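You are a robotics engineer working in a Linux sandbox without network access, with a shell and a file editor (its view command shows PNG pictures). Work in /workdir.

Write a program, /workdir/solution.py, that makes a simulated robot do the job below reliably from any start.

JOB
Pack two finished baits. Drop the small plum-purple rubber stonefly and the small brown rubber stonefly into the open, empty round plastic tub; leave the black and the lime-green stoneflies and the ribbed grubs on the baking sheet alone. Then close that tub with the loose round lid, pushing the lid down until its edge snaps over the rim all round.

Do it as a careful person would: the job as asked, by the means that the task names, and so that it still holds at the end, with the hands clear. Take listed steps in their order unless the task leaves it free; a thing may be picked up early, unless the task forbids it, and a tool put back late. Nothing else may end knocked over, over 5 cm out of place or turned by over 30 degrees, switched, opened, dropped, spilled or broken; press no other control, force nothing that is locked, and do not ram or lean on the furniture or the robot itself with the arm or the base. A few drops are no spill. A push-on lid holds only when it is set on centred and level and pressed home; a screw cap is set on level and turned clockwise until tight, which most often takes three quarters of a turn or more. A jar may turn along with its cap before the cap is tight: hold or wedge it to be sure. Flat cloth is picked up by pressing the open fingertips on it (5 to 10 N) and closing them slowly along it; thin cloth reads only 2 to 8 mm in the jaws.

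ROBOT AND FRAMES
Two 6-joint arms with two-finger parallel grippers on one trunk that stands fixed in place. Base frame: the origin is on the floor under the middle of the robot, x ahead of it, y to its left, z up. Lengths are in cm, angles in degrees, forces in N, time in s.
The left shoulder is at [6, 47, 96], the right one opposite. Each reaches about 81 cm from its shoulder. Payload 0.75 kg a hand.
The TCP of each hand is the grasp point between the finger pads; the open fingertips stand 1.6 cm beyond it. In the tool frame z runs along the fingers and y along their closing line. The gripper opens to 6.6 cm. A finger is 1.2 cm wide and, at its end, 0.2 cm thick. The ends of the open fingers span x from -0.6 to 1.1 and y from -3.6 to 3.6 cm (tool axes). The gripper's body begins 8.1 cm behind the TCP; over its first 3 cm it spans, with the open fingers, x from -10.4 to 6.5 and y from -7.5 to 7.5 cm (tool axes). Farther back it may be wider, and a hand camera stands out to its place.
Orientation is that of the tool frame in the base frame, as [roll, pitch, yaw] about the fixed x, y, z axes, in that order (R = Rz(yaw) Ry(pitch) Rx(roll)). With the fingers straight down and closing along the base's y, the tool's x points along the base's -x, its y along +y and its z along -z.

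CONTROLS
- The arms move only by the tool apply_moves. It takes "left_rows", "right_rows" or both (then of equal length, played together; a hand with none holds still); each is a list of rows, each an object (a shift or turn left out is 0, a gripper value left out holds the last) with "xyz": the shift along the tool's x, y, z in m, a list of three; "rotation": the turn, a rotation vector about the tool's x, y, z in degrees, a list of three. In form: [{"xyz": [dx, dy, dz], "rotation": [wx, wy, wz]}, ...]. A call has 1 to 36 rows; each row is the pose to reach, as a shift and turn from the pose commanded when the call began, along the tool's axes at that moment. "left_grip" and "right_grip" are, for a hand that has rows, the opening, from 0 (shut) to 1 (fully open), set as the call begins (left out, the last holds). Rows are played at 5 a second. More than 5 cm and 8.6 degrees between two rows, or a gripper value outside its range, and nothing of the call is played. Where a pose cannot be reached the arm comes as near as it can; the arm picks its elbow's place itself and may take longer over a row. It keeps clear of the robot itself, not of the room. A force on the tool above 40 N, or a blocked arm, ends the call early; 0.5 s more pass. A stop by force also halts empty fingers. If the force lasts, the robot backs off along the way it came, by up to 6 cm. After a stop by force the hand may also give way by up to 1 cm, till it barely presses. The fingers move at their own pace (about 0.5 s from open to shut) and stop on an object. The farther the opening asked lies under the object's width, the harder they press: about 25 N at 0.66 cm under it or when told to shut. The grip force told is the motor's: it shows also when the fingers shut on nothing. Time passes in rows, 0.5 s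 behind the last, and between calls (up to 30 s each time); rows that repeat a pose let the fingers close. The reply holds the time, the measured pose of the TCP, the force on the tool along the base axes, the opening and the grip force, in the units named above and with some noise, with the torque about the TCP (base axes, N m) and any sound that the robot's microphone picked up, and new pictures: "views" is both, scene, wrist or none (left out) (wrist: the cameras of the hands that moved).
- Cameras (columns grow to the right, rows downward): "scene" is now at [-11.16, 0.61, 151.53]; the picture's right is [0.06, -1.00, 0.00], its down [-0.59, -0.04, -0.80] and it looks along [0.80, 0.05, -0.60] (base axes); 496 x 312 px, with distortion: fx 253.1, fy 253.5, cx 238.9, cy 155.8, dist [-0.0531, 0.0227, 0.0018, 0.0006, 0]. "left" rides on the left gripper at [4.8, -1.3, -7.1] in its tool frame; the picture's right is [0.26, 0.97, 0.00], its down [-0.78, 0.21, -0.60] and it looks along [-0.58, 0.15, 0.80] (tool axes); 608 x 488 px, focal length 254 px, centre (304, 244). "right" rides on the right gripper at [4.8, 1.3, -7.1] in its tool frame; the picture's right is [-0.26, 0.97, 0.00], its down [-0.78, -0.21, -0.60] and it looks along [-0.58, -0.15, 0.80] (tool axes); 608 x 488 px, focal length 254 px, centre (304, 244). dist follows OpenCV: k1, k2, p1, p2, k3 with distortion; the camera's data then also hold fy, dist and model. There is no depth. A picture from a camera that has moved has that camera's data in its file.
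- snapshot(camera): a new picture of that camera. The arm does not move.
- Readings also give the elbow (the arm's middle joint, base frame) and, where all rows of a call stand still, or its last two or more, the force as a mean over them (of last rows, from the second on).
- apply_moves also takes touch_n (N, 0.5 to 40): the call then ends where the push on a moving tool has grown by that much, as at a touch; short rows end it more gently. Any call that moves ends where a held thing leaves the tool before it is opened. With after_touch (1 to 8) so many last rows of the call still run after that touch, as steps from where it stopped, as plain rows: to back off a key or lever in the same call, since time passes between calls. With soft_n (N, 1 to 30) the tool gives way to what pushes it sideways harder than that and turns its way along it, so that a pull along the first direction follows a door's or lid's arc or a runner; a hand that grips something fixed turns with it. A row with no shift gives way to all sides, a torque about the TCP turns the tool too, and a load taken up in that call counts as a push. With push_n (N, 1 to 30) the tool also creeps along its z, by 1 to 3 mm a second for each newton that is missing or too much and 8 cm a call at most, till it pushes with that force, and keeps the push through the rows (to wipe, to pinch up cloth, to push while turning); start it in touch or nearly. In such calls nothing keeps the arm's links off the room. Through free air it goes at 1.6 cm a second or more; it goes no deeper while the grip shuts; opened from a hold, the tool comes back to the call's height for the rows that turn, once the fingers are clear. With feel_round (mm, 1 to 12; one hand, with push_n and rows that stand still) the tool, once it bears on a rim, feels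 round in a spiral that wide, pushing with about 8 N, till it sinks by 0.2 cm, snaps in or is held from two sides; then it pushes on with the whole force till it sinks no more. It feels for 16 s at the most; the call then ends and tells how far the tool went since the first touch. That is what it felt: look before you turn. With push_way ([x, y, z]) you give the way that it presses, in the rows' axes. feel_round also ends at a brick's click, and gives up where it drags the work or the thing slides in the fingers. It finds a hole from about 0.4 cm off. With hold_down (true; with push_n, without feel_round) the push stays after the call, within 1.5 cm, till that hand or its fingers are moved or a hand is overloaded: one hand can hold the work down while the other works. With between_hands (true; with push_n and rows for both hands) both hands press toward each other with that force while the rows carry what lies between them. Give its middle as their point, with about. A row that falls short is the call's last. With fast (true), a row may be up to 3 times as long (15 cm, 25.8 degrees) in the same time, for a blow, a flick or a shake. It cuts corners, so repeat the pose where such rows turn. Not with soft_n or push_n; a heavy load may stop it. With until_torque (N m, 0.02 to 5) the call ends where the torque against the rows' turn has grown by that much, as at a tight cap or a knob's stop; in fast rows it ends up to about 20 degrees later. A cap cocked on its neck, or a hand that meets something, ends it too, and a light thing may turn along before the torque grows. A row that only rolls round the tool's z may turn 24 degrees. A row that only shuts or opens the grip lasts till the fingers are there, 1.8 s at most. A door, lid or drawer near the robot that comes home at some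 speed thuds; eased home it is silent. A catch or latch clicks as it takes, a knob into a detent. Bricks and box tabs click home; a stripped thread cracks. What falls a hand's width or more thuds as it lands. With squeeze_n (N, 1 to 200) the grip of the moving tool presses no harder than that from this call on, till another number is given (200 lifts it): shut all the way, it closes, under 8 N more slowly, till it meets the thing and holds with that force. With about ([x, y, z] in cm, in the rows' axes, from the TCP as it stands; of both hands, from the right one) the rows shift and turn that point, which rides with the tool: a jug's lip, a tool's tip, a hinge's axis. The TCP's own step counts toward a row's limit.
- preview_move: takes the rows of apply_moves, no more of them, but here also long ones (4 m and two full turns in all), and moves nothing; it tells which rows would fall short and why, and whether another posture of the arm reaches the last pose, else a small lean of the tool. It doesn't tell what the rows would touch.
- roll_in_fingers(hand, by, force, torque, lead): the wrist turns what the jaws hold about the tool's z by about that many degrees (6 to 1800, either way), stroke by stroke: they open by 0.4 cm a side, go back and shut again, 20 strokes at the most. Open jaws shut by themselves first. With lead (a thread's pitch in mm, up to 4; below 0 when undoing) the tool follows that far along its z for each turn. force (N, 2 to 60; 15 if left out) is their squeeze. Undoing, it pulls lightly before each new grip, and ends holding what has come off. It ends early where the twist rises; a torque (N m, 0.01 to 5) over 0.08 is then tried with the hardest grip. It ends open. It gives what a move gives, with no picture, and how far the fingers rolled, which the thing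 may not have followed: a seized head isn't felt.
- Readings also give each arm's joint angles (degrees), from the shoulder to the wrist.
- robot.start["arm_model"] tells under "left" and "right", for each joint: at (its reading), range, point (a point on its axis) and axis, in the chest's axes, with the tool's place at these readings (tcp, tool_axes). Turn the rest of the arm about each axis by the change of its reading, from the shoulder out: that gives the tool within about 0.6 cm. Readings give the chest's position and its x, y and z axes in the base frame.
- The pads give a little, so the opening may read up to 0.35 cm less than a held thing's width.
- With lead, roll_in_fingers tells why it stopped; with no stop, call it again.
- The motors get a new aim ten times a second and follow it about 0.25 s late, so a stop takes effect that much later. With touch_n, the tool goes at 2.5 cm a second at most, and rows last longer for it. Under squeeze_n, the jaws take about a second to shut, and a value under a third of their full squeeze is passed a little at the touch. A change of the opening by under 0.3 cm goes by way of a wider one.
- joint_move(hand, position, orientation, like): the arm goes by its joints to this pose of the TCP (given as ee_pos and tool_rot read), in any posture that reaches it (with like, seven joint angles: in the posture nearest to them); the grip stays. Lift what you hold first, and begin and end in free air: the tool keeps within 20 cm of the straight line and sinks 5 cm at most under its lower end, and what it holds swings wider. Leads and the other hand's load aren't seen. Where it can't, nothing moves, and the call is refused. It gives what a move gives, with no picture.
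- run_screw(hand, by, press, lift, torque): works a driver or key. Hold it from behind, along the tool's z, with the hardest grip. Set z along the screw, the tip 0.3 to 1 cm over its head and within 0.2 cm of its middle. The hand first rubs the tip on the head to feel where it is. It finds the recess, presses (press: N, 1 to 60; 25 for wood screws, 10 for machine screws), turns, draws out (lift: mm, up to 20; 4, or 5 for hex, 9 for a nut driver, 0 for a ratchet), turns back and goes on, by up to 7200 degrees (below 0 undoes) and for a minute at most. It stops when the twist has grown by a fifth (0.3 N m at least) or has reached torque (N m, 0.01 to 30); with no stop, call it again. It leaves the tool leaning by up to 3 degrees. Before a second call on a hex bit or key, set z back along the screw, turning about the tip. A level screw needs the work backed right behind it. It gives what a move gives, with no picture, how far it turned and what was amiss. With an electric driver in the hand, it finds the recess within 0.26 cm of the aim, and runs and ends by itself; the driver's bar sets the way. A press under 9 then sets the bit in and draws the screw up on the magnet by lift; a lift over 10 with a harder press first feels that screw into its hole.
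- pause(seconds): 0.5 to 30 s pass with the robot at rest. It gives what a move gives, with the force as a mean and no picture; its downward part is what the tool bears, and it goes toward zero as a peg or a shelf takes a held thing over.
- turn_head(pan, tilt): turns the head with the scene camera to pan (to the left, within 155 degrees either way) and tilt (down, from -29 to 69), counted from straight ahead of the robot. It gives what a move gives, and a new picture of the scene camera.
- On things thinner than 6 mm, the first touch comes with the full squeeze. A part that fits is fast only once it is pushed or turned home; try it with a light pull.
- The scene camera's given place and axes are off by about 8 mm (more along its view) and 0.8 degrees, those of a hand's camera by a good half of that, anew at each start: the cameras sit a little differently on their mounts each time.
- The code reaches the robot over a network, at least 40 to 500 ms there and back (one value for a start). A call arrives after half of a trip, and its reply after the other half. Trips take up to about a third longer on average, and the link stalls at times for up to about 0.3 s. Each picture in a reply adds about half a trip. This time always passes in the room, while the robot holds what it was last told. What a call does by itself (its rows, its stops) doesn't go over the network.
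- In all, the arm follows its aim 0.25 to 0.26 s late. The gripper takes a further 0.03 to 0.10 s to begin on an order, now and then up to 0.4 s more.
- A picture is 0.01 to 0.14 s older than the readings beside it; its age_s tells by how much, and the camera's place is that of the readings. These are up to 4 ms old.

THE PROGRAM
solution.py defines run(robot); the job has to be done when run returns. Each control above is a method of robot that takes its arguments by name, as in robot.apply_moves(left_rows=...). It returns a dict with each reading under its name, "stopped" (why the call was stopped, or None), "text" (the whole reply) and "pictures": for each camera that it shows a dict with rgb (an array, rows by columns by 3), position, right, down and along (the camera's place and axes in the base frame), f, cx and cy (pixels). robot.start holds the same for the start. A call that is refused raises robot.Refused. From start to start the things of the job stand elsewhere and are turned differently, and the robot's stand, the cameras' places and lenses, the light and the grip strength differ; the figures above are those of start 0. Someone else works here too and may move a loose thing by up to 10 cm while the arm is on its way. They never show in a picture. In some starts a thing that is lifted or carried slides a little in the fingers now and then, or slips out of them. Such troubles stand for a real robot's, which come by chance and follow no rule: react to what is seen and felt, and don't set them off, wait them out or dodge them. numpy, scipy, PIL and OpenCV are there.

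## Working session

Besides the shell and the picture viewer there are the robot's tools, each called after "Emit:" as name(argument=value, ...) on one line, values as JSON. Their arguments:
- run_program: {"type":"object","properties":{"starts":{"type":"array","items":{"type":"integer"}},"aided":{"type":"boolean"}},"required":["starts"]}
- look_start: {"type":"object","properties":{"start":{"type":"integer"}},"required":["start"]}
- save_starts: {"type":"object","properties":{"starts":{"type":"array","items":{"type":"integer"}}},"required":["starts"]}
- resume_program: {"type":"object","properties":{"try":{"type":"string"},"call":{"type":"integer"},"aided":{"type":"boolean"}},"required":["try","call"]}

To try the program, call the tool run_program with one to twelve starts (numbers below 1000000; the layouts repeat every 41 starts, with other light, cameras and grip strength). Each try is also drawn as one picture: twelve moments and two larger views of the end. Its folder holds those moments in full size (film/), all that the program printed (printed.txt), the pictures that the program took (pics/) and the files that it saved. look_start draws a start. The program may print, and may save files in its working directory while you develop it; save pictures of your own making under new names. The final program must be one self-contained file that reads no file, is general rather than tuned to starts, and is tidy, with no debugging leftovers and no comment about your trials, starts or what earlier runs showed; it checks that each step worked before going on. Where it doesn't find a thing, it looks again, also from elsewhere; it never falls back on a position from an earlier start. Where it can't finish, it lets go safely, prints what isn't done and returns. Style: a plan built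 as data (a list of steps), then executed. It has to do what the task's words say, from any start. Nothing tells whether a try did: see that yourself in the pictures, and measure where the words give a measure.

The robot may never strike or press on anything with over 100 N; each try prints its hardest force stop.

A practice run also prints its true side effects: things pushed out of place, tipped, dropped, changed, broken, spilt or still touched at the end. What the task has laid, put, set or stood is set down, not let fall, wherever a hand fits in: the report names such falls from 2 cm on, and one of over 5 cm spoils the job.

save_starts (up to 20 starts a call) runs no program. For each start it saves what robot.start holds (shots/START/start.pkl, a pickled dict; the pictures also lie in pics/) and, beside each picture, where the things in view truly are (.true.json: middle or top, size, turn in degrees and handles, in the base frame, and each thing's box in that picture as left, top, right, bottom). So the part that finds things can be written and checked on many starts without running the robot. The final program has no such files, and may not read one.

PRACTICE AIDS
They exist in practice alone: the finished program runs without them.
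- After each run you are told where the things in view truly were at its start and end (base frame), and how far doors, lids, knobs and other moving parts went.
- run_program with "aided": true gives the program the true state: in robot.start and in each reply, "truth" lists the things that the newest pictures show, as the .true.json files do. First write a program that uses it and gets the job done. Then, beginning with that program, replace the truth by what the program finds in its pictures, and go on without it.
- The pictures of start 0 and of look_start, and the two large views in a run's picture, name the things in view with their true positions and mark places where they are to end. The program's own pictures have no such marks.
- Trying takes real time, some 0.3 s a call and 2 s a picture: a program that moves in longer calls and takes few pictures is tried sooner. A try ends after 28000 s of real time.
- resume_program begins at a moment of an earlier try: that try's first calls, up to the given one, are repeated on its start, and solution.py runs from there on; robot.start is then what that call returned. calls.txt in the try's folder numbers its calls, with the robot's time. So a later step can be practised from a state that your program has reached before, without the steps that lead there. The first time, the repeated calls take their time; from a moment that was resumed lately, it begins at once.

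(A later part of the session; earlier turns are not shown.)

View /workdir/runs/002_start1/pics/000_left.png

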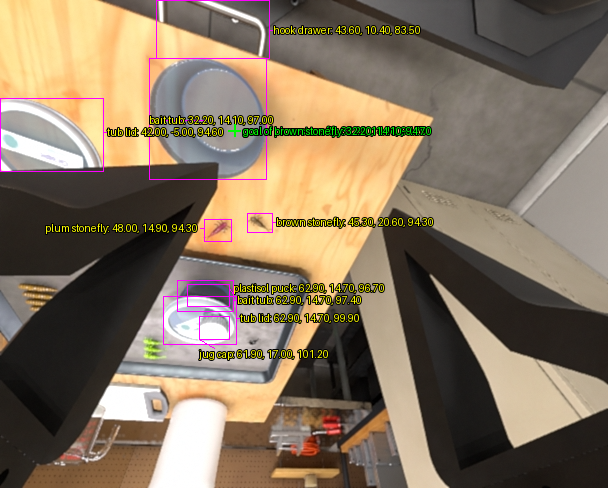

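View /workdir/dev/m1.png

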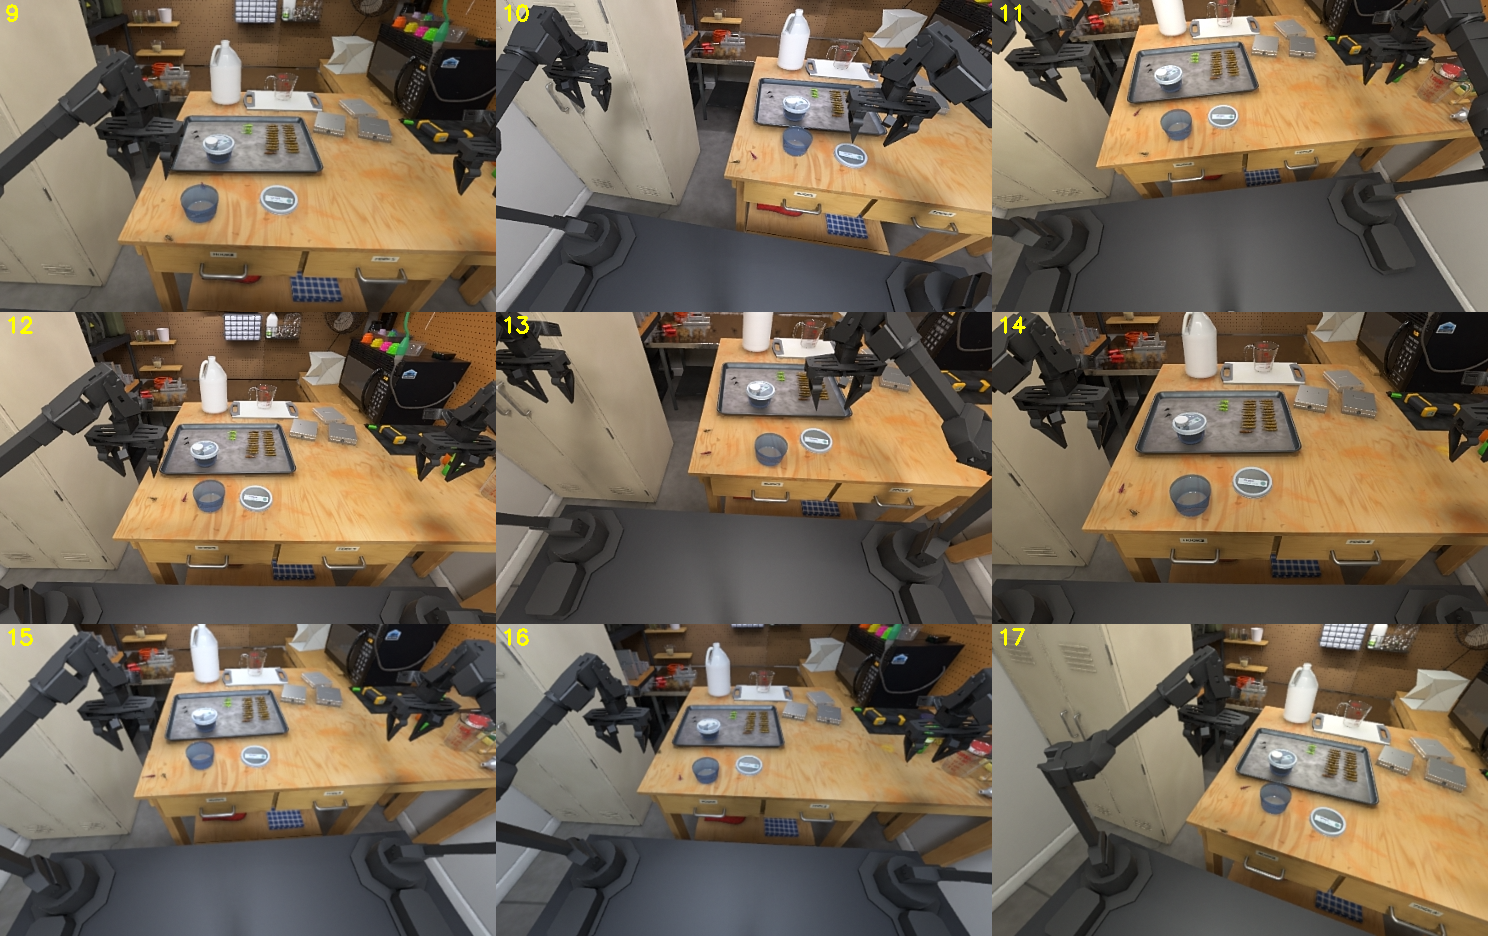

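```bash
cd /workdir; cat > dev/lib0.py <<'E'
import numpy as np, cv2, time, pickle
from scipy.spatial.transform import Rotation as Rot

def rot(rpy): return Rot.from_euler('xyz', rpy, degrees=True).as_matrix()
def rpy(R): return Rot.from_matrix(R).as_euler('xyz', degrees=True)
def down(yaw, pitch=0.0):
    """fingers down; yaw 0: camera on robot side. pitch>0 leans fingers toward +x(after yaw)"""
    R0=np.array([[-1,0,0],[0,1,0],[0,0,-1.0]])
    return Rot.from_euler('z',yaw,degrees=True).as_matrix()@Rot.from_euler('y',-pitch,degrees=True).as_matrix()@R0

class Arm:
    def __init__(s, robot, side):
        s.robot=robot; s.side=side; s.r=robot.start
        s.p=np.array(s.r[side+'_ee_pos'],float); s.R=rot(s.r[side+'_tool_rot'])
    def meas(s): return np.array(s.r[s.side+'_ee_pos'],float), rot(s.r[s.side+'_tool_rot'])
    def rows(s,p,R,step=3.0,turn=7.0,n=None):
        d=s.R.T@(np.array(p)-s.p); w=Rot.from_matrix(s.R.T@R).as_rotvec(degrees=True)
        n=n or int(max(1,np.ceil(np.linalg.norm(d)/step),np.ceil(np.linalg.norm(w)/turn)))
        return [dict(xyz=(d*k/n/100).tolist(),rotation=(w*k/n).tolist()) for k in range(1,n+1)]
    def move(s,p,R=None,step=3.0,turn=7.0,hold=0,grip=None,**kw):
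        R=s.R if R is None else R
        rows=s.rows(p,R,step,turn); rows+= [rows[-1]]*hold
        a={s.side+'_rows':rows}
        if grip is not None: a[s.side+'_grip']=grip
        s.r=s.robot.apply_moves(**a,**kw)
        s.p=np.array(p,float); s.R=R
        m,Rm=s.meas()
        print(s.side,'cmd',np.round(s.p,2),'meas',m,'rot err',np.round(Rot.from_matrix(Rm@s.R.T).as_rotvec(degrees=True),2),'F',s.r[s.side+'_force'],'open',s.r[s.side+'_opening'],'stop',s.r['stopped'],'J',s.r[s.side+'_joint angles'])
        return s.r
E
cat dev/lib0.py > solution.py; cat >> solution.py <<'E'

def run(robot):
    print(robot.start['truth'])
    print([m for m in dir(robot)])
    L=Arm(robot,'left'); Rr=Arm(robot,'right')
    lid=np.array([42.0,-5.0,94.6])
    out=[]
    r=Rr.move(lid+[-4,-8,14],down(0),views='wrist',hold=2); out.append(r)
    print(r['text']); print(r.keys())
    r=Rr.move(lid+[-2,0,8],down(0),views='wrist',hold=2); out.append(r)
    r=Rr.move(lid+[-2,0,4],down(0),views='wrist',hold=2); out.append(r)
    r=Rr.move(lid+[0,-6,4],down(45),views='wrist',hold=2); out.append(r)
    r=Rr.move(lid+[0,-6,4],down(45),views='both',hold=4,grip=0); out.append(r)
    r=Rr.move(lid+[0,-9,4],down(90,40),views='both',hold=4,grip=1); out.append(r)
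    r=Rr.move(lid+[0,-15,14],down(0),hold=2); out.append(r)
    r=L.move([46,18,106],down(0),views='wrist',hold=2); out.append(r)
    r=L.move([47,16,99],down(0),views='wrist',hold=2); out.append(r)
    r=L.move([40,14,106],down(0),views='wrist',hold=2); out.append(r)
    r=L.move([32,14,104],down(0),views='wrist',hold=2); out.append(r)
    pickle.dump(out,open('out.pkl','wb'))
E
```

```text
(no output)
```

Emit:
run_program(starts=[1], aided=true)

```text
start 1: the program ran to its end; ended at 28 s after 11 calls; force stops 0; side effects: none; picture: runs/004_start1/film.png
truly, at the start (base frame, cm): plum stonefly middle [48.0, 14.9, 94.3], turned 144.0 degrees; bait tub middle [32.2, 14.1, 97.0], turned 81.0 degrees; brown stonefly middle [45.3, 20.6, 94.3], turned -118.0 degrees; jug cap middle [61.9, 17.0, 101.2], turned -90.0 degrees; tub lid middle [42.0, -5.0, 94.6], turned -90.0 degrees; tool drawer middle [43.6, -32.4, 83.5], slid to 0.0 (shut 0.0, open 30.0); tub lid middle [62.9, 14.7, 99.9], turned -90.0 degrees; hook drawer middle [43.6, 10.4, 83.5], slid to 0.0 (shut 0.0, open 30.0); plastisol puck middle [62.9, 14.7, 96.7], turned -90.0 degrees; bait tub middle [62.9, 14.7, 97.4], turned -90.0 degrees; chartreuse bottle cap middle [56.0, -82.0, 108.0], turned -90.0 degrees
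truly, at the end (base frame, cm): plum stonefly middle [42.0, 14.7, 94.3], turned 129.0 degrees; bait tub middle [32.2, 14.1, 97.0], turned 81.0 degrees; brown stonefly middle [45.3, 20.6, 94.3], turned -118.0 degrees; tub lid middle [41.1, -10.6, 94.6], turned -65.0 degrees; hook drawer middle [43.6, 10.4, 83.5], slid to 0.0 (shut 0.0, open 30.0); tool drawer middle [43.6, -32.4, 83.5], slid to 0.0 (shut 0.0, open 30.0); olive grub middle [66.6, -12.1, 94.9], turned -88.0 degrees; jug cap middle [61.9, 17.0, 101.2], turned -90.0 degrees; tub lid middle [62.9, 14.7, 99.9], turned -90.0 degrees; olive grub middle [68.5, -12.1, 94.9], turned -89.0 degrees; plastisol puck middle [62.9, 14.7, 96.7], turned -90.0 degrees; bait tub middle [62.9, 14.7, 97.4], turned -90.0 degrees; amber grub middle [65.3, -3.8, 94.9]; olive grub middle [70.5, -12.2, 94.9], turned -88.0 degrees; olive grub middle [68.0, -4.6, 94.9], turned -88.0 degrees; olive grub middle [72.5, -12.2, 94.9], turned -90.0 degrees
truly, parts that move: tool drawer slides from 0 (shut) to 300 (open) mm: 0 at the start, 0 to 0 on the way, 0 at the end; hook drawer slides from 0 (shut) to 300 (open) mm: 0 at the start, 0 to 0 on the way, 0 at the end
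e: [0.34, -0.2, 0.08]
right_opening: 6.61
right_grasp_force: 0.0
right_joint angles: [46.6, 24.1, 0.0, 51.5, -0.2, 104.8, 46.4]
right_elbow: [17.93, -34.08, 120.64]
right joints allow a turn about the tool's z of: [120.0, -220.0]
chest position: [-0.01, -0.01, 96.01]
chest axes: [[1.0, 0.0, 0.0], [0.0, 1.0, 0.0], [0.0, 0.0, 1.0]]
head pan, tilt: [-1.1, 37.7]
dict_keys(['stopped', 'text', 'time', 'left_ee_pos', 'left_tool_rot', 'left_force', 'left_mean force', 'left_ft_torque', 'left_opening', 'left_grasp_force', 'left_joint angles', 'left_elbow', 'right_ee_pos', 'right_tool_rot', 'right_force', 'right_mean force', 'right_ft_torque', 'right_opening', 'right_grasp_force', 'right_joint angles', 'right_elbow', "right joints allow a turn about the tool's z of", 'chest position', 'chest axes', 'head pan, tilt', 'truth', 'pictures'])
right cmd [ 40.   -5.  102.6] meas [ 40.11  -5.15 102.28] rot err [-0.6  0.2  0.2] F [-18.5, -23.0, -10.8] open 6.61 stop None J [50.9, 46.8, 0.0, 23.5, -0.2, 110.3, 50.6]
right cmd [40.  -5.  98.6] meas [40.19 -5.04 97.19] rot err [-1.4   0.7   0.11] F [20.0, 23.8, 9.4] open 6.61 stop None J [50.9, 43.2, 0.0, 40.4, -0.3, 98.0, 50.8]
right cmd [ 42.  -11.   98.6] meas [ 41.93 -10.77  97.07] rot err [-1.42  0.99  0.1 ] F [17.5, 19.3, 5.6] open 6.61 stop None J [45.3, 33.8, 0.0, 57.3, -0.3, 90.6, 0.2]
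right cmd [ 42.  -11.   98.6] meas [ 41.97 -10.9   97.11] rot err [-1.49  1.06  0.1 ] F [8.2, 7.4, -1.1] open 0.02 stop None J [45.2, 33.7, 0.0, 57.4, -0.3, 90.7, 0.0]
right cmd [ 42.  -14.   98.6] meas [ 42.19 -13.9   97.56] rot err [-1.    0.54  0.25] F [12.0, 7.1, 0.6] open 6.58 stop None J [29.4, 15.1, 0.0, 95.0, 41.4, 56.6, -80.1]
right cmd [ 42.  -20.  108.6] meas [ 41.89 -20.   108.5 ] rot err [-0.4 -0.   0.2] F [-18.2, -15.1, -12.6] open 6.58 stop None J [37.1, 19.6, 0.0, 58.4, -0.3, 102.3, 36.7]
left cmd [ 46.  18. 106.] meas [ 45.93  18.06 106.11] rot err [ 0.   0.3 -0.1] F [-5.3, 4.5, -0.1] open 6.6 stop None J [35.8, 30.3, 0.0, 45.8, 0.3, 104.2, 35.8]
left cmd [47. 16. 99.] meas [47.15 16.09 99.57] rot err [-0.4 -0.2 -0.1] F [4.0, -1.2, 6.9] open 6.6 stop None J [36.8, 33.1, 0.0, 53.7, 0.3, 92.8, 36.6]
left cmd [ 40.  14. 106.] meas [ 40.41  13.84 104.66] rot err [ 0.9   1.2  -0.11] F [16.4, -15.3, 4.3] open 6.6 stop None J [43.8, 26.3, 0.0, 55.4, 0.2, 99.8, 43.7]
left cmd [ 32.  14. 104.] meas [ 32.24  13.87 103.08] rot err [ 1.1   1.   -0.11] F [12.7, -14.2, 5.7] open 6.6 stop None J [51.5, 13.4, 0.0, 78.0, 0.2, 90.1, 51.4]
```

```bash
cd /workdir; ls -R runs/004_start1; cat runs/004_start1/calls.txt; head -c 5000 runs/004_start1/printed.txt
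```

```text
runs/004_start1:
calls.txt
film
film.png
out.pkl
pics
printed.txt
solution.py

runs/004_start1/film:
00_0s.png
01_6s.png
02_6s.png
03_12s.png
04_12s.png
05_15s.png
06_15s.png
07_22s.png
08_22s.png
09_28s.png
10_28s.png
11_28s.png

runs/004_start1/pics:
000_left.json
000_left.png
000_right.json
000_right.png
000_scene.json
000_scene.png
001_right.json
001_right.png
002_right.json
002_right.png
004_right.json
004_right.png
005_right.json
005_right.png
006_right.json
006_right.png
006_scene.json
006_scene.png
007_right.json
007_right.png
007_scene.json
007_scene.png
009_left.json
009_left.png
011_left.json
011_left.png
012_left.json
012_left.png
013_left.json
013_left.png
1 3.5 s apply_moves
2 5.5 s apply_moves
3 7.1 s apply_moves
4 9.7 s apply_moves
5 11.9 s apply_moves
6 15.4 s apply_moves
7 19.4 s apply_moves
8 22.1 s apply_moves
9 23.9 s apply_moves
10 25.9 s apply_moves
11 27.7 s apply_moves
[{'name': 'plum stonefly', 'centre': [48.0, 14.9, 94.3], 'size': [3.6, 0.8, 0.7], 'yaw': 144.0, 'tilt': 0, 'foot_top_z': [94.0, 94.7]}, {'name': 'bait tub', 'centre': [32.2, 14.1, 97.0], 'size': [10.3, 10.1, 5.9], 'yaw': 81.0, 'tilt': 0, 'foot_top_z': [94.0, 99.9]}, {'name': 'brown stonefly', 'centre': [45.3, 20.6, 94.3], 'size': [2.7, 0.8, 0.7], 'yaw': -118.0, 'tilt': 0, 'foot_top_z': [94.0, 94.7]}, {'name': 'jug cap', 'centre': [61.9, 17.0, 101.2], 'size': [4.4, 4.3, 1.4], 'yaw': -90.0, 'tilt': 0, 'foot_top_z': [100.5, 101.9]}, {'name': 'tub lid', 'centre': [42.0, -5.0, 94.6], 'size': [11.4, 11.4, 1.2], 'yaw': -90.0, 'tilt': 0, 'foot_top_z': [94.0, 95.2]}, {'name': 'tool drawer', 'centre': [43.6, -32.4, 83.5], 'handles': [[23.1, -32.4, 84.0]], 'moves': 'slides', 'axis': [-1.0, 0.0, 0.0], 'now': 0.0, 'shut_open': [0.0, 30.0]}, {'name': 'tub lid', 'centre': [62.9, 14.7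, 99.9], 'size': [11.4, 11.4, 1.2], 'yaw': -90.0, 'tilt': 0, 'foot_top_z': [99.3, 100.5]}, {'name': 'hook drawer', 'centre': [43.6, 10.4, 83.5], 'handles': [[23.1, 10.4, 84.0]], 'moves': 'slides', 'axis': [-1.0, 0.0, 0.0], 'now': 0.0, 'shut_open': [0.0, 30.0]}, {'name': 'plastisol puck', 'centre': [62.9, 14.7, 96.7], 'size': [8.6, 8.6, 3.8], 'yaw': -90.0, 'tilt': 0, 'foot_top_z': [94.8, 98.6]}, {'name': 'bait tub', 'centre': [62.9, 14.7, 97.4], 'size': [10.3, 10.1, 5.9], 'yaw': -90.0, 'tilt': 0, 'foot_top_z': [94.4, 100.3]}, {'name': 'chartreuse bottle cap', 'centre': [56.0, -82.0, 108.0], 'size': [2.4, 2.4, 4.3], 'yaw': -90.0, 'tilt': 0, 'foot_top_z': [105.8, 110.1]}]
['Refused', '__class__', '__delattr__', '__dict__', '__dir__', '__doc__', '__eq__', '__firstlineno__', '__format__', '__ge__', '__getattr__', '__getattribute__', '__getstate__', '__gt__', '__hash__', '__init__', '__init_subclass__', '__le__', '__lt__', '__module__', '__ne__', '__new__', '__reduce__', '__reduce_ex__', '__repr__', '__setattr__', '__sizeof__', '__static_attributes__', '__str__', '__subclasshook__', '__weakref__', '_answer', '_n', 'start']
right cmd [ 38.  -13.  108.6] meas [ 38.04 -13.16 108.38] rot err [-0.5  0.2  0.2] F [-16.9, -19.3, -13.5] open 6.61 stop None J [46.6, 24.1, 0.0, 51.5, -0.2, 104.8, 46.4]
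time: 3.5
left_ee_pos: [28.44, 21.13, 118.73]
left_tool_rot: [179.4, -0.5, -180.0]
left_force: [-1.7, 2.4, -2.3]
left_mean force: [-1.79, 2.23, -2.49]
left_ft_torque: [0.01, 0.04, -0.01]
left_opening: 6.6
left_grasp_force: 0.0
left_joint angles: [49.1, 3.0, 0.0, 61.2, 0.0, 116.6, 49.0]
left_elbow: [11.15, 41.29, 125.41]
right_ee_pos: [38.04, -13.16, 108.38]
right_tool_rot: [-179.5, -0.2, -179.8]
right_force: [-16.9, -19.3, -13.5]
right_mean force: [-14.98, -16.77, -12.63]
right_ft_torque: [0.34, -0.2, 0.08]
right_opening: 6.61
right_grasp_force: 0.0
right_joint angles: [46.6, 24.1, 0.0, 51.5, -0.2, 104.8, 46.4]
right_elbow: [17.93, -34.08, 120.64]
right joints allow a turn about the tool's z of: [120.0, -220.0]
chest position: [-0.01, -0.01, 96.01]
chest axes: [[1.0, 0.0, 0.0], [0.0, 1.0, 0.0], [0.0, 0.0, 1.0]]
head pan, tilt: [-1.1, 37.7]
dict_keys(['stopped', 'text', 'time', 'left_ee_pos', 'left_tool_rot', 'left_force', 'left_mean force', 'left_ft_torque', 'left_opening', 'left_grasp_force', 'left_joint angles', 'left_elbow', 'right_ee_pos', 'right_tool_rot', 'right_force', 'right_mean force', 'right_ft_torque', 'right_opening', 'right_grasp_force', 'right_joint angles', 'right_elbow', "right joints allow a turn about the tool's z of", 'chest position', 'chest axes', 'head pan, tilt', 'truth', 'pictures'])
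right cmd [ 40.   -5.  102.6] meas [ 40.11  -5.15 102.28] rot err [-0.6  0.2  0.2] F [-18.5, -23.0, -10.8] open 6.61 stop None J [50.9, 46.8, 0.0, 23.5, -0.2, 110.3, 50.6]
right cmd [40.  -5.  98.6] meas [40.19 -5.04 97.19] rot err [-1.4   0.7   0.11] F [20.0, 23.8, 9.4] open 6.61 stop None J [50.9, 43.2, 0.0, 40.4, -0.3, 98.0, 50.8]
right cmd [ 42.  -11.   98.6] meas [ 41.93 -10.77  97.07] rot err [-1.42  0.99  0.1 ] F [17.5, 19.3, 5.6] open 6.61 stop None J [45.3, 33.8, 0.0, 57.3, -0.3, 90.6, 0.2]
right cmd [ 42.  -11.   98.6] meas [ 41.97 -10.9   97.11] rot err [-1.49  1.06  0.1 ] F [8.2, 7.4, -1.1] open 0.02 stop None J [45.2, 33.7, 0.0, 57.4, -0.3, 90.7, 0.0]
right cmd [ 42.  -14.   98.6] meas [ 42.19 -13.9   97.56] rot err [-1.    0.54  0.25] F [12.0, 7.1, 0.6] open 6.58 stop None J [29.4, 15.1, 0.0, 95.0, 41.4, 56.6, -80.1]
right cmd [ 42.  -20.  108.6] meas [ 41.89 -20.   108.5 ] rot err [-0.4 -0.   0.2] F [-18.2, -15.1, -12.6] open 6.58 stop None J [37.1, 19.6, 0.0, 58.4, -0.3, 102.3, 36.7]
left cmd [ 46.  18. 106.] meas [ 45.93  18.06 106.11] rot err [ 0.   0.3 -0.1] F [-5.3, 4.5, -0.1] open 6.6 stop None J [35.8, 30.3, 0.0, 45.8, 0.3, 104.2, 35.8]
left cmd [47. 16. 99.] meas [47.15 16.09 99.57] rot err [-0.4 -0.2 -0.1] F [4.0, -1.2, 6.9] open 6.6 stop None J [36.8, 33.1, 0.0, 53.7, 0.3, 92.8, 36.6]
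left cmd [ 40.  14. 106.] meas [ 40.41  13.84 104.66] rot err [ 0.9   1.2  -0.11] F [16.4, -15.3, 4.3] open 6.6 stop None J [43.8, 26.3, 0.0, 55.4, 0.2
```

View /workdir/runs/004_start1/film.png

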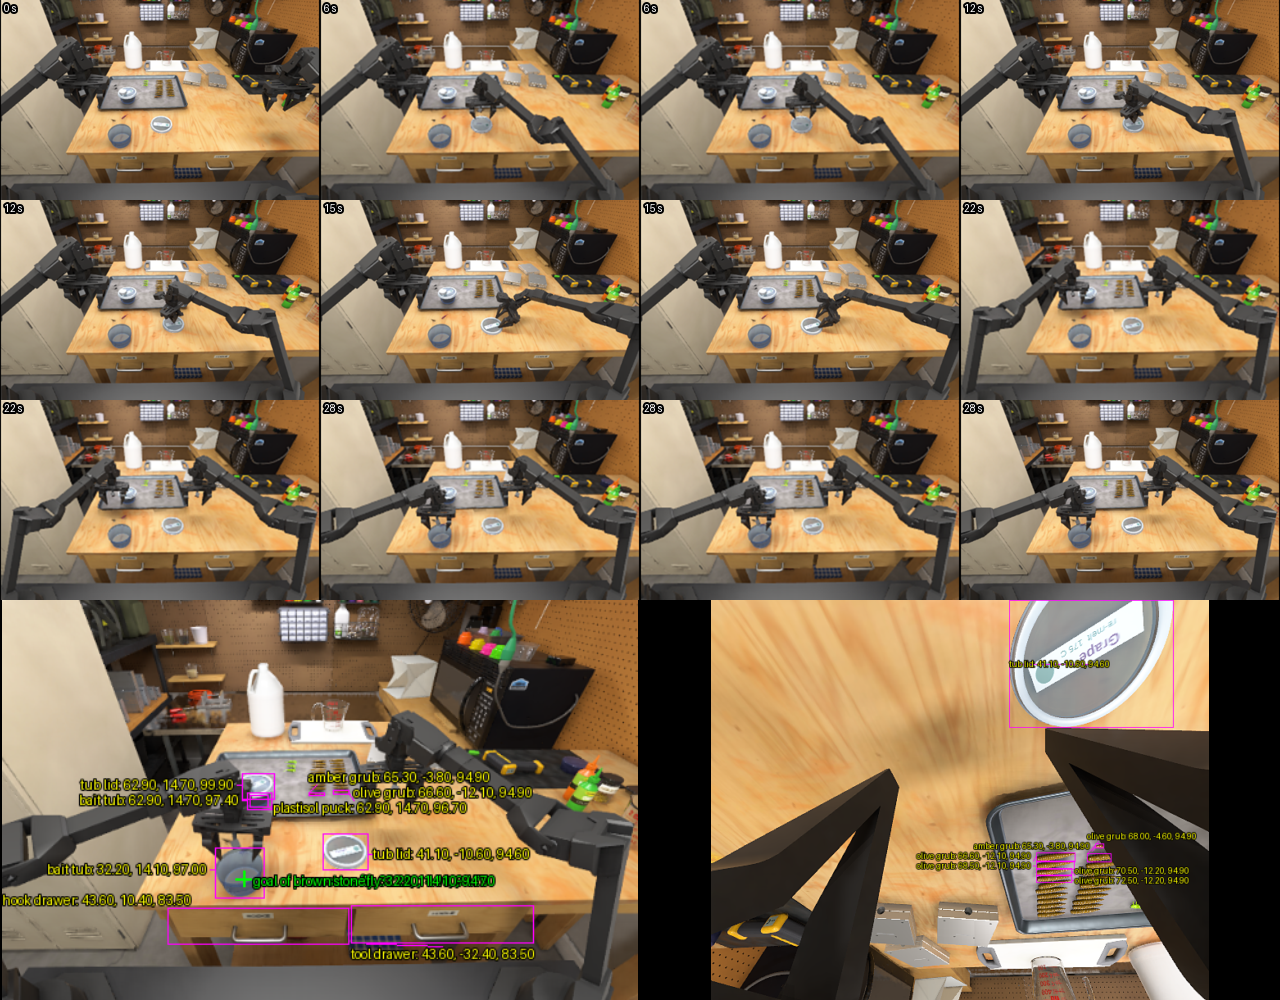

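```bash
cd /workdir; cat > dev/mont.py <<'E'
import sys,cv2,numpy as np
out=sys.argv[1]; cols=int(sys.argv[2]); sc=float(sys.argv[3]); fs=sys.argv[4:]
ims=[]
for f in fs:
    im=cv2.imread(f); im=cv2.resize(im,None,fx=sc,fy=sc,interpolation=cv2.INTER_CUBIC if sc>1 else cv2.INTER_AREA)
    cv2.putText(im,'/'.join(f.split('/')[-3::2]),(5,15),0,0.5,(0,255,255),1); ims.append(im)
H=max(i.shape[0] for i in ims); W=max(i.shape[1] for i in ims)
rows=(len(ims)+cols-1)//cols
M=np.zeros((H*rows,W*cols,3),np.uint8)
for k,i in enumerate(ims): M[k//cols*H:k//cols*H+i.shape[0],k%cols*W:k%cols*W+i.shape[1]]=i
cv2.imwrite(out,M)
E
cd runs/004_start1/pics; python3 /workdir/dev/mont.py /workdir/dev/a.png 3 1 001_right.png 002_right.png 004_right.png 005_right.png 006_right.png 007_right.png;  python3 /workdir/dev/mont.py /workdir/dev/b.png 2 1.2 009_left.png 011_left.png 012_left.png 013_left.png
```

```text
(no output)
```

View /workdir/dev/a.png

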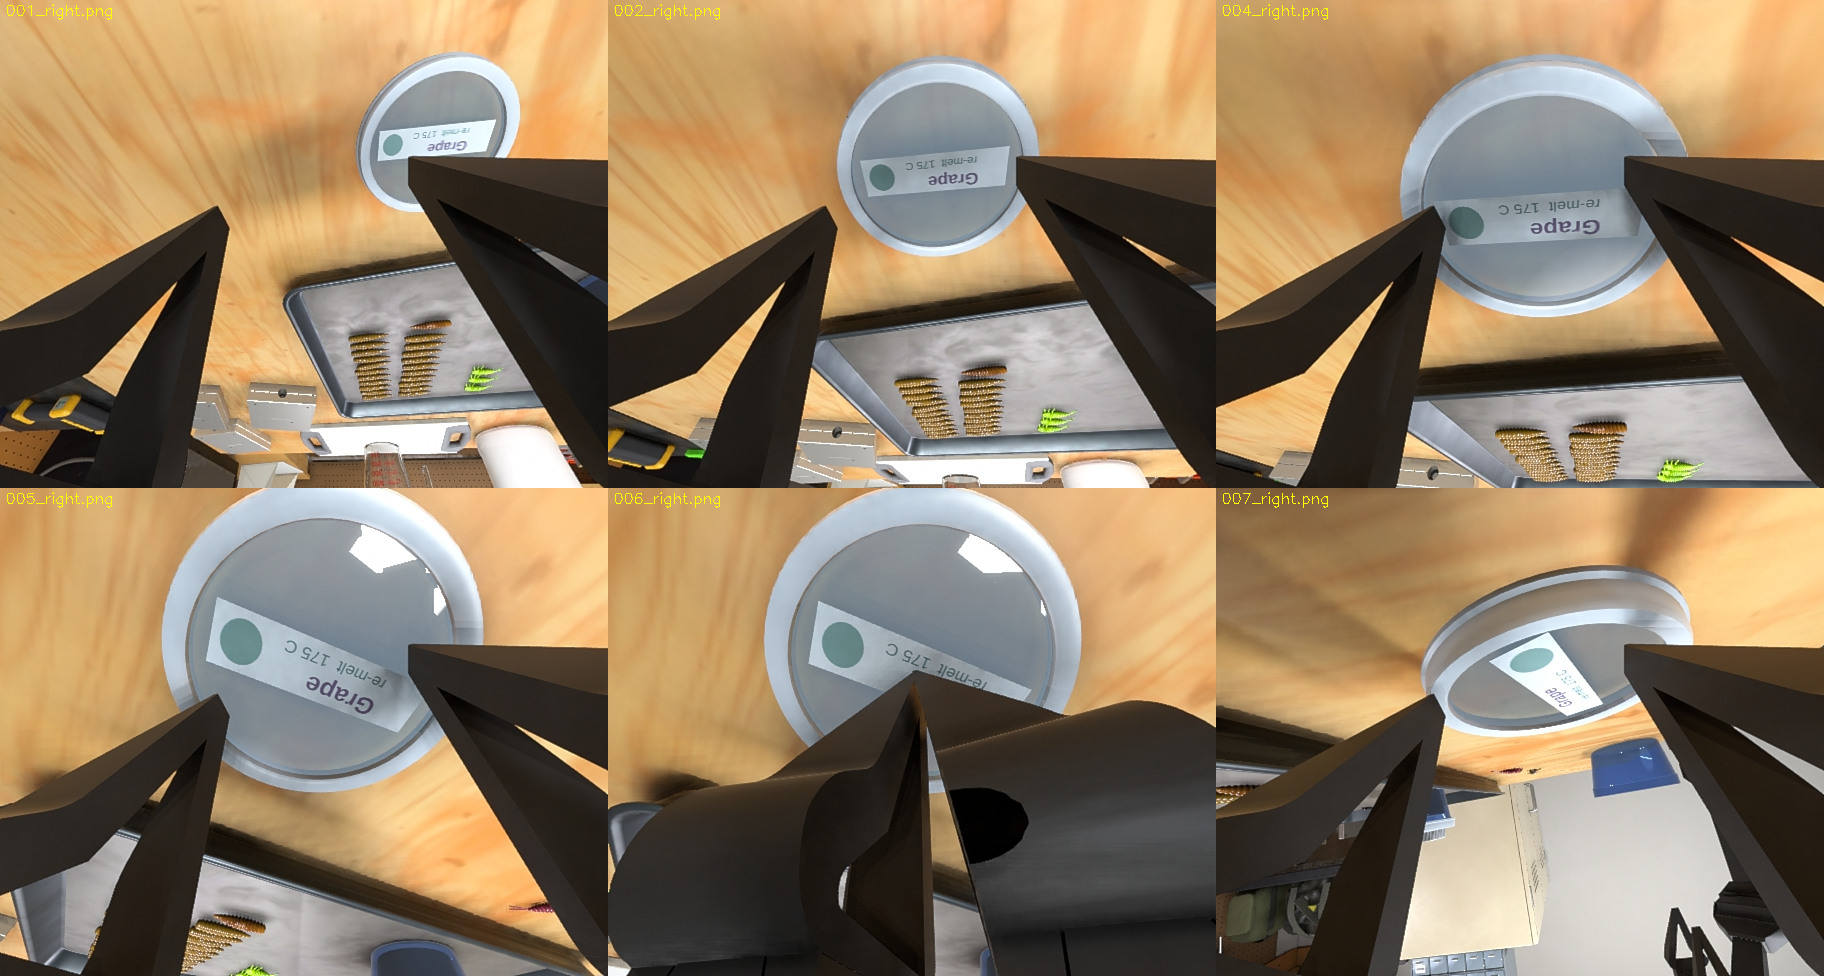

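View /workdir/dev/b.png

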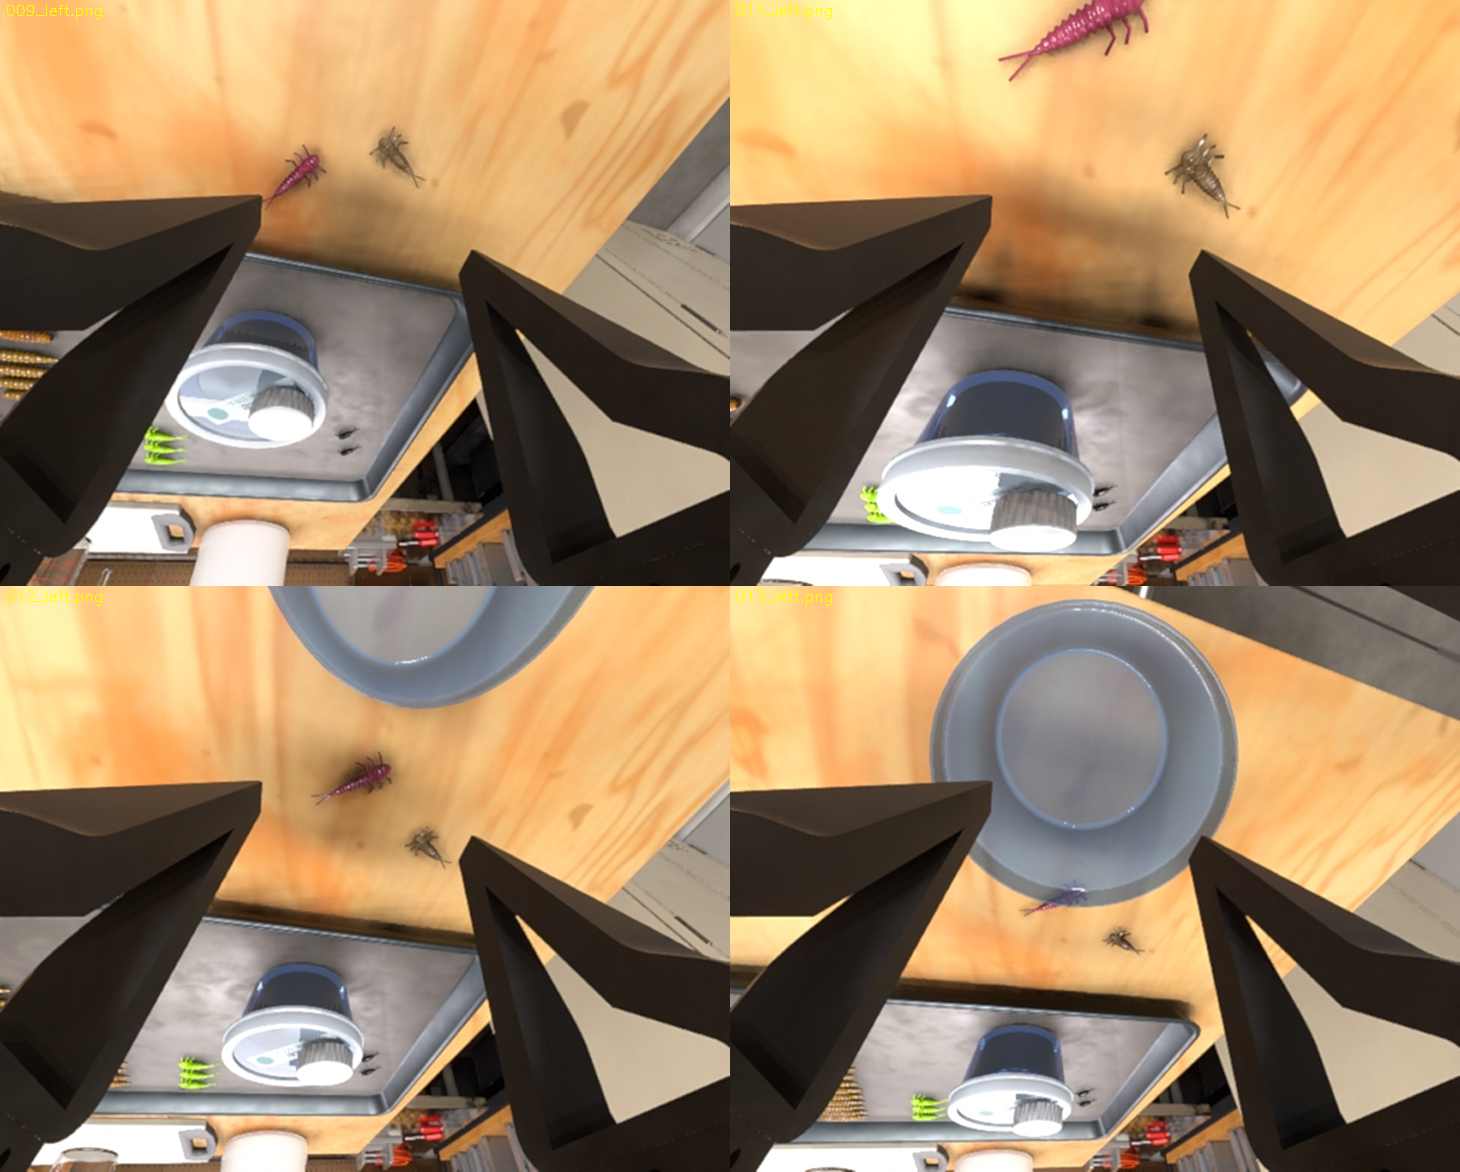

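```bash
cd /workdir/runs/004_start1/pics; python3 - <<'E'
import cv2,numpy as np
a=cv2.imread('007_right.png')[60:260,190:490]; a=cv2.resize(a,None,fx=4,fy=4,interpolation=cv2.INTER_CUBIC)
b=cv2.imread('011_left.png')[290:470,110:320]; b=cv2.resize(b,None,fx=4,fy=4,interpolation=cv2.INTER_CUBIC)
M=np.zeros((800,2040,3),np.uint8); M[:,:1200]=a; M[:720,1200:]=b
cv2.imwrite('/workdir/dev/a.png',M)
E
```

```text
(no output)
```

View /workdir/dev/a.png

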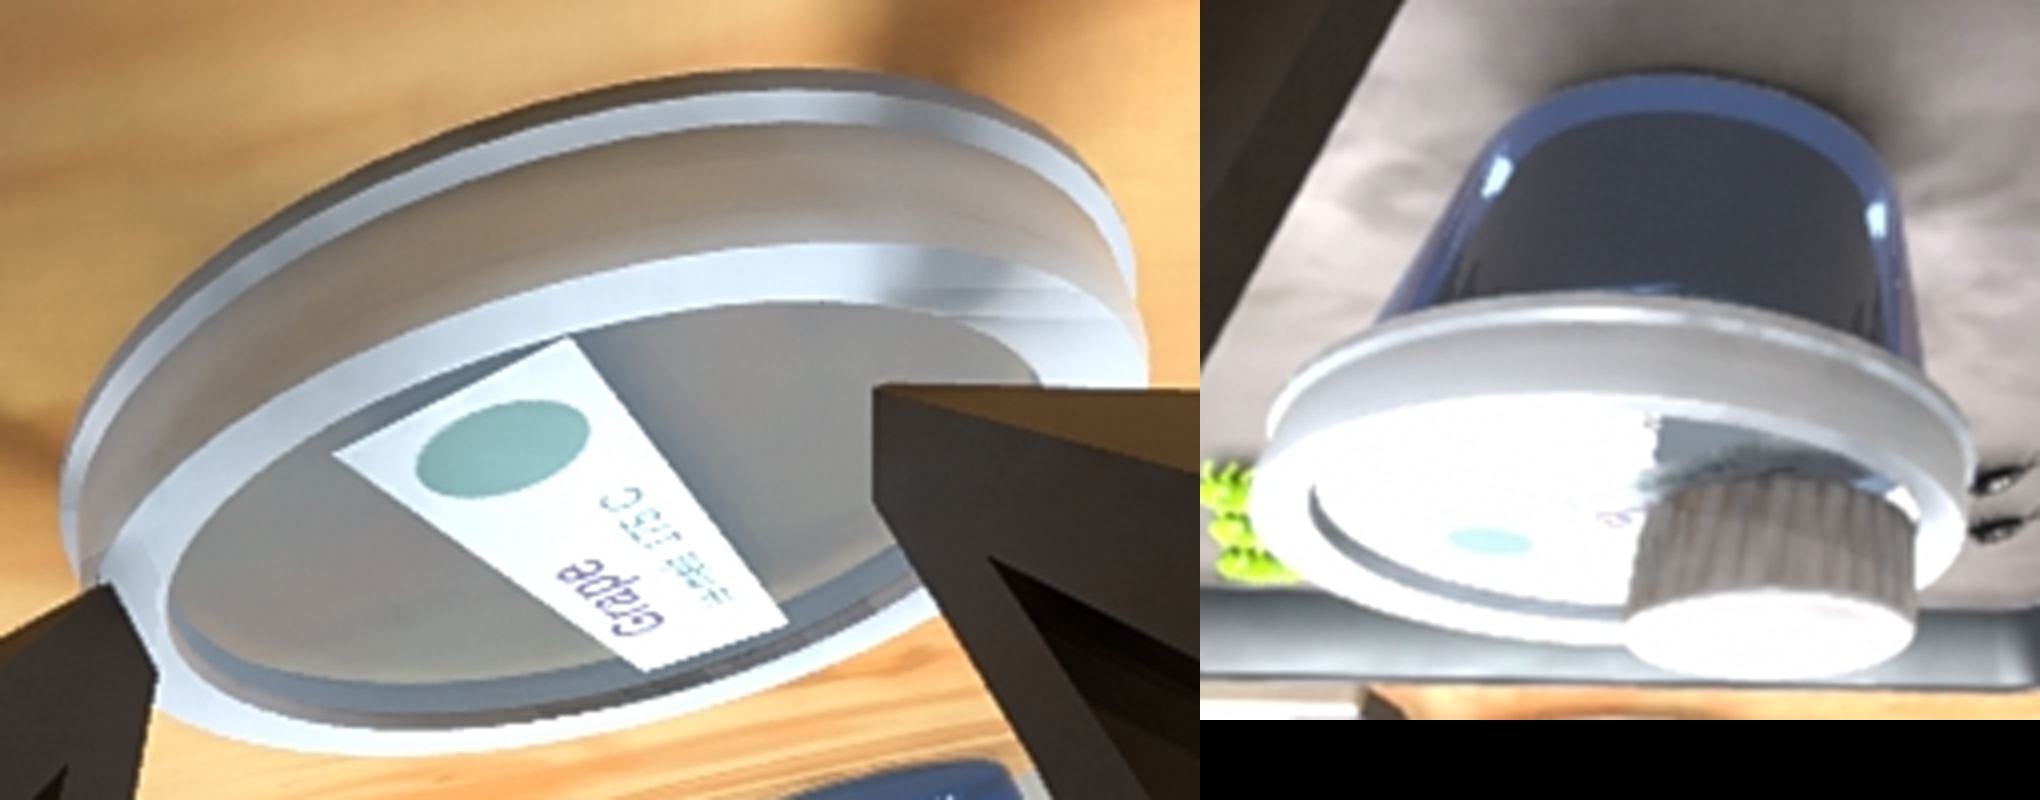

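```bash
cd /workdir; python3 - <<'E'
import pickle,numpy as np,cv2,sys
sys.path.insert(0,'dev')
from lib0 import *
np.set_printoptions(precision=3,suppress=True)
for s in range(0,30,2):
    d=pickle.load(open(f'shots/{s}/start.pkl','rb'))
    for side in ['left','right']:
        p=d['pictures'][side]; R=rot(d[side+'_tool_rot']); t=np.array(d[side+'_ee_pos'])
        print(s,side,p['rgb'].shape,p['f'],p['cx'],p['cy'],p.get('dist'),R.T@(p['position']-t),R.T@p['right'],R.T@p['along'])
ims=[pickle.load(open(f'/workdir/shots/{s}/start.pkl','rb'))['pictures']['left']['rgb'].copy() for s in [2,3,4,5,6,8,9,11,12,14,15,16]]
m=np.vstack([np.hstack(ims[i*4:i*4+4]) for i in range(3)])
cv2.imwrite(f'/workdir/dev/a.png',cv2.resize(m[...,::-1],None,fx=0.75,fy=0.75,interpolation=cv2.INTER_AREA))
E
```

```text
0 left (488, 608, 3) 253.7 304.0 244.0 None [ 4.795 -1.309 -7.044] [ 0.256  0.967 -0.   ] [-0.577  0.153  0.803]
0 right (488, 608, 3) 253.7 304.0 244.0 None [ 4.877  1.326 -7.048] [-0.257  0.966  0.001] [-0.577 -0.154  0.802]
2 left (488, 608, 3) 253.7 304.0 244.0 None [ 4.799 -1.308 -7.068] [0.256 0.967 0.001] [-0.578  0.152  0.802]
2 right (488, 608, 3) 253.7 304.0 244.0 None [ 4.835  1.331 -7.092] [-0.255  0.967  0.   ] [-0.577 -0.152  0.803]
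4 left (488, 608, 3) 253.7 304.0 244.0 None [ 4.849 -1.253 -7.073] [0.256 0.967 0.   ] [-0.577  0.152  0.803]
4 right (488, 608, 3) 253.7 304.0 244.0 None [ 4.774  1.316 -7.055] [-0.256  0.967  0.001] [-0.576 -0.154  0.803]
6 left (488, 608, 3) 253.7 304.0 244.0 None [ 4.827 -1.291 -7.083] [ 0.255  0.967 -0.002] [-0.576  0.153  0.803]
6 right (488, 608, 3) 253.7 304.0 244.0 None [ 4.795  1.366 -7.087] [-0.258  0.966 -0.001] [-0.575 -0.153  0.804]
8 left (488, 608, 3) 253.7 304.0 244.0 None [ 4.837 -1.337 -7.068] [0.255 0.967 0.001] [-0.578  0.152  0.802]
8 right (488, 608, 3) 253.7 304.0 244.0 None [ 4.805  1.329 -7.044] [-0.257  0.967  0.   ] [-0.577 -0.154  0.802]
10 left (488, 608, 3) 253.7 304.0 244.0 None [ 4.832 -1.239 -7.069] [0.257 0.966 0.001] [-0.576  0.153  0.803]
10 right (488, 608, 3) 253.7 304.0 244.0 None [ 4.732  1.311 -7.07 ] [-0.255  0.967  0.   ] [-0.576 -0.152  0.803]
12 left (488, 608, 3) 253.7 304.0 244.0 None [ 4.797 -1.283 -7.092] [ 0.256  0.967 -0.002] [-0.578  0.155  0.801]
12 right (488, 608, 3) 253.7 304.0 244.0 None [ 4.852  1.309 -7.079] [-0.255  0.967 -0.002] [-0.577 -0.15   0.803]
14 left (488, 608, 3) 253.7 304.0 244.0 None [ 4.819 -1.295 -7.051] [0.255 0.967 0.001] [-0.577  0.152  0.802]
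14 right (488, 608, 3) 253.7 304.0 244.0 None [ 4.867  1.362 -7.049] [-0.256  0.967  0.   ] [-0.578 -0.153  0.802]
16 left (488, 608, 3) 253.7 304.0 244.0 None [ 4.817 -1.263 -7.052] [0.255 0.967 0.   ] [-0.576  0.152  0.803]
16 right (488, 608, 3) 253.7 304.0 244.0 None [ 4.759  1.202 -7.035] [-0.257  0.966  0.001] [-0.576 -0.154  0.803]
18 left (488, 608, 3) 253.7 304.0 244.0 None [ 4.849 -1.239 -7.077] [0.256 0.967 0.001] [-0.577  0.152  0.803]
18 right (488, 608, 3) 253.7 304.0 244.0 None [ 4.737  1.284 -7.051] [-0.255  0.967  0.001] [-0.576 -0.152  0.803]
20 left (488, 608, 3) 253.7 304.0 244.0 None [ 4.807 -1.221 -7.063] [0.255 0.967 0.002] [-0.576  0.15   0.804]
20 right (488, 608, 3) 253.7 304.0 244.0 None [ 4.739  1.302 -7.055] [-0.257  0.966  0.001] [-0.576 -0.154  0.803]
22 left (488, 608, 3) 253.7 304.0 244.0 None [ 4.757 -1.273 -7.072] [ 0.257  0.966 -0.001] [-0.576  0.154  0.803]
22 right (488, 608, 3) 253.7 304.0 244.0 None [ 4.793  1.196 -7.035] [-0.255  0.967  0.001] [-0.577 -0.153  0.802]
24 left (488, 608, 3) 253.7 304.0 244.0 None [ 4.775 -1.228 -7.045] [0.257 0.966 0.003] [-0.578  0.151  0.802]
24 right (488, 608, 3) 253.7 304.0 244.0 None [ 4.785  1.189 -7.044] [-0.255  0.967  0.001] [-0.578 -0.153  0.801]
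26 left (488, 608, 3) 253.7 304.0 244.0 None [ 4.817 -1.237 -7.068] [ 0.256  0.967 -0.   ] [-0.577  0.153  0.802]
26 right (488, 608, 3) 253.7 304.0 244.0 None [ 4.725  1.277 -7.047] [-0.257  0.966  0.001] [-0.576 -0.154  0.802]
28 left (488, 608, 3) 253.7 304.0 244.0 None [ 4.797 -1.268 -7.077] [0.257 0.966 0.002] [-0.578  0.152  0.801]
28 right (488, 608, 3) 253.7 304.0 244.0 None [ 4.825  1.218 -7.054] [-0.256  0.967 -0.   ] [-0.578 -0.153  0.802]
```

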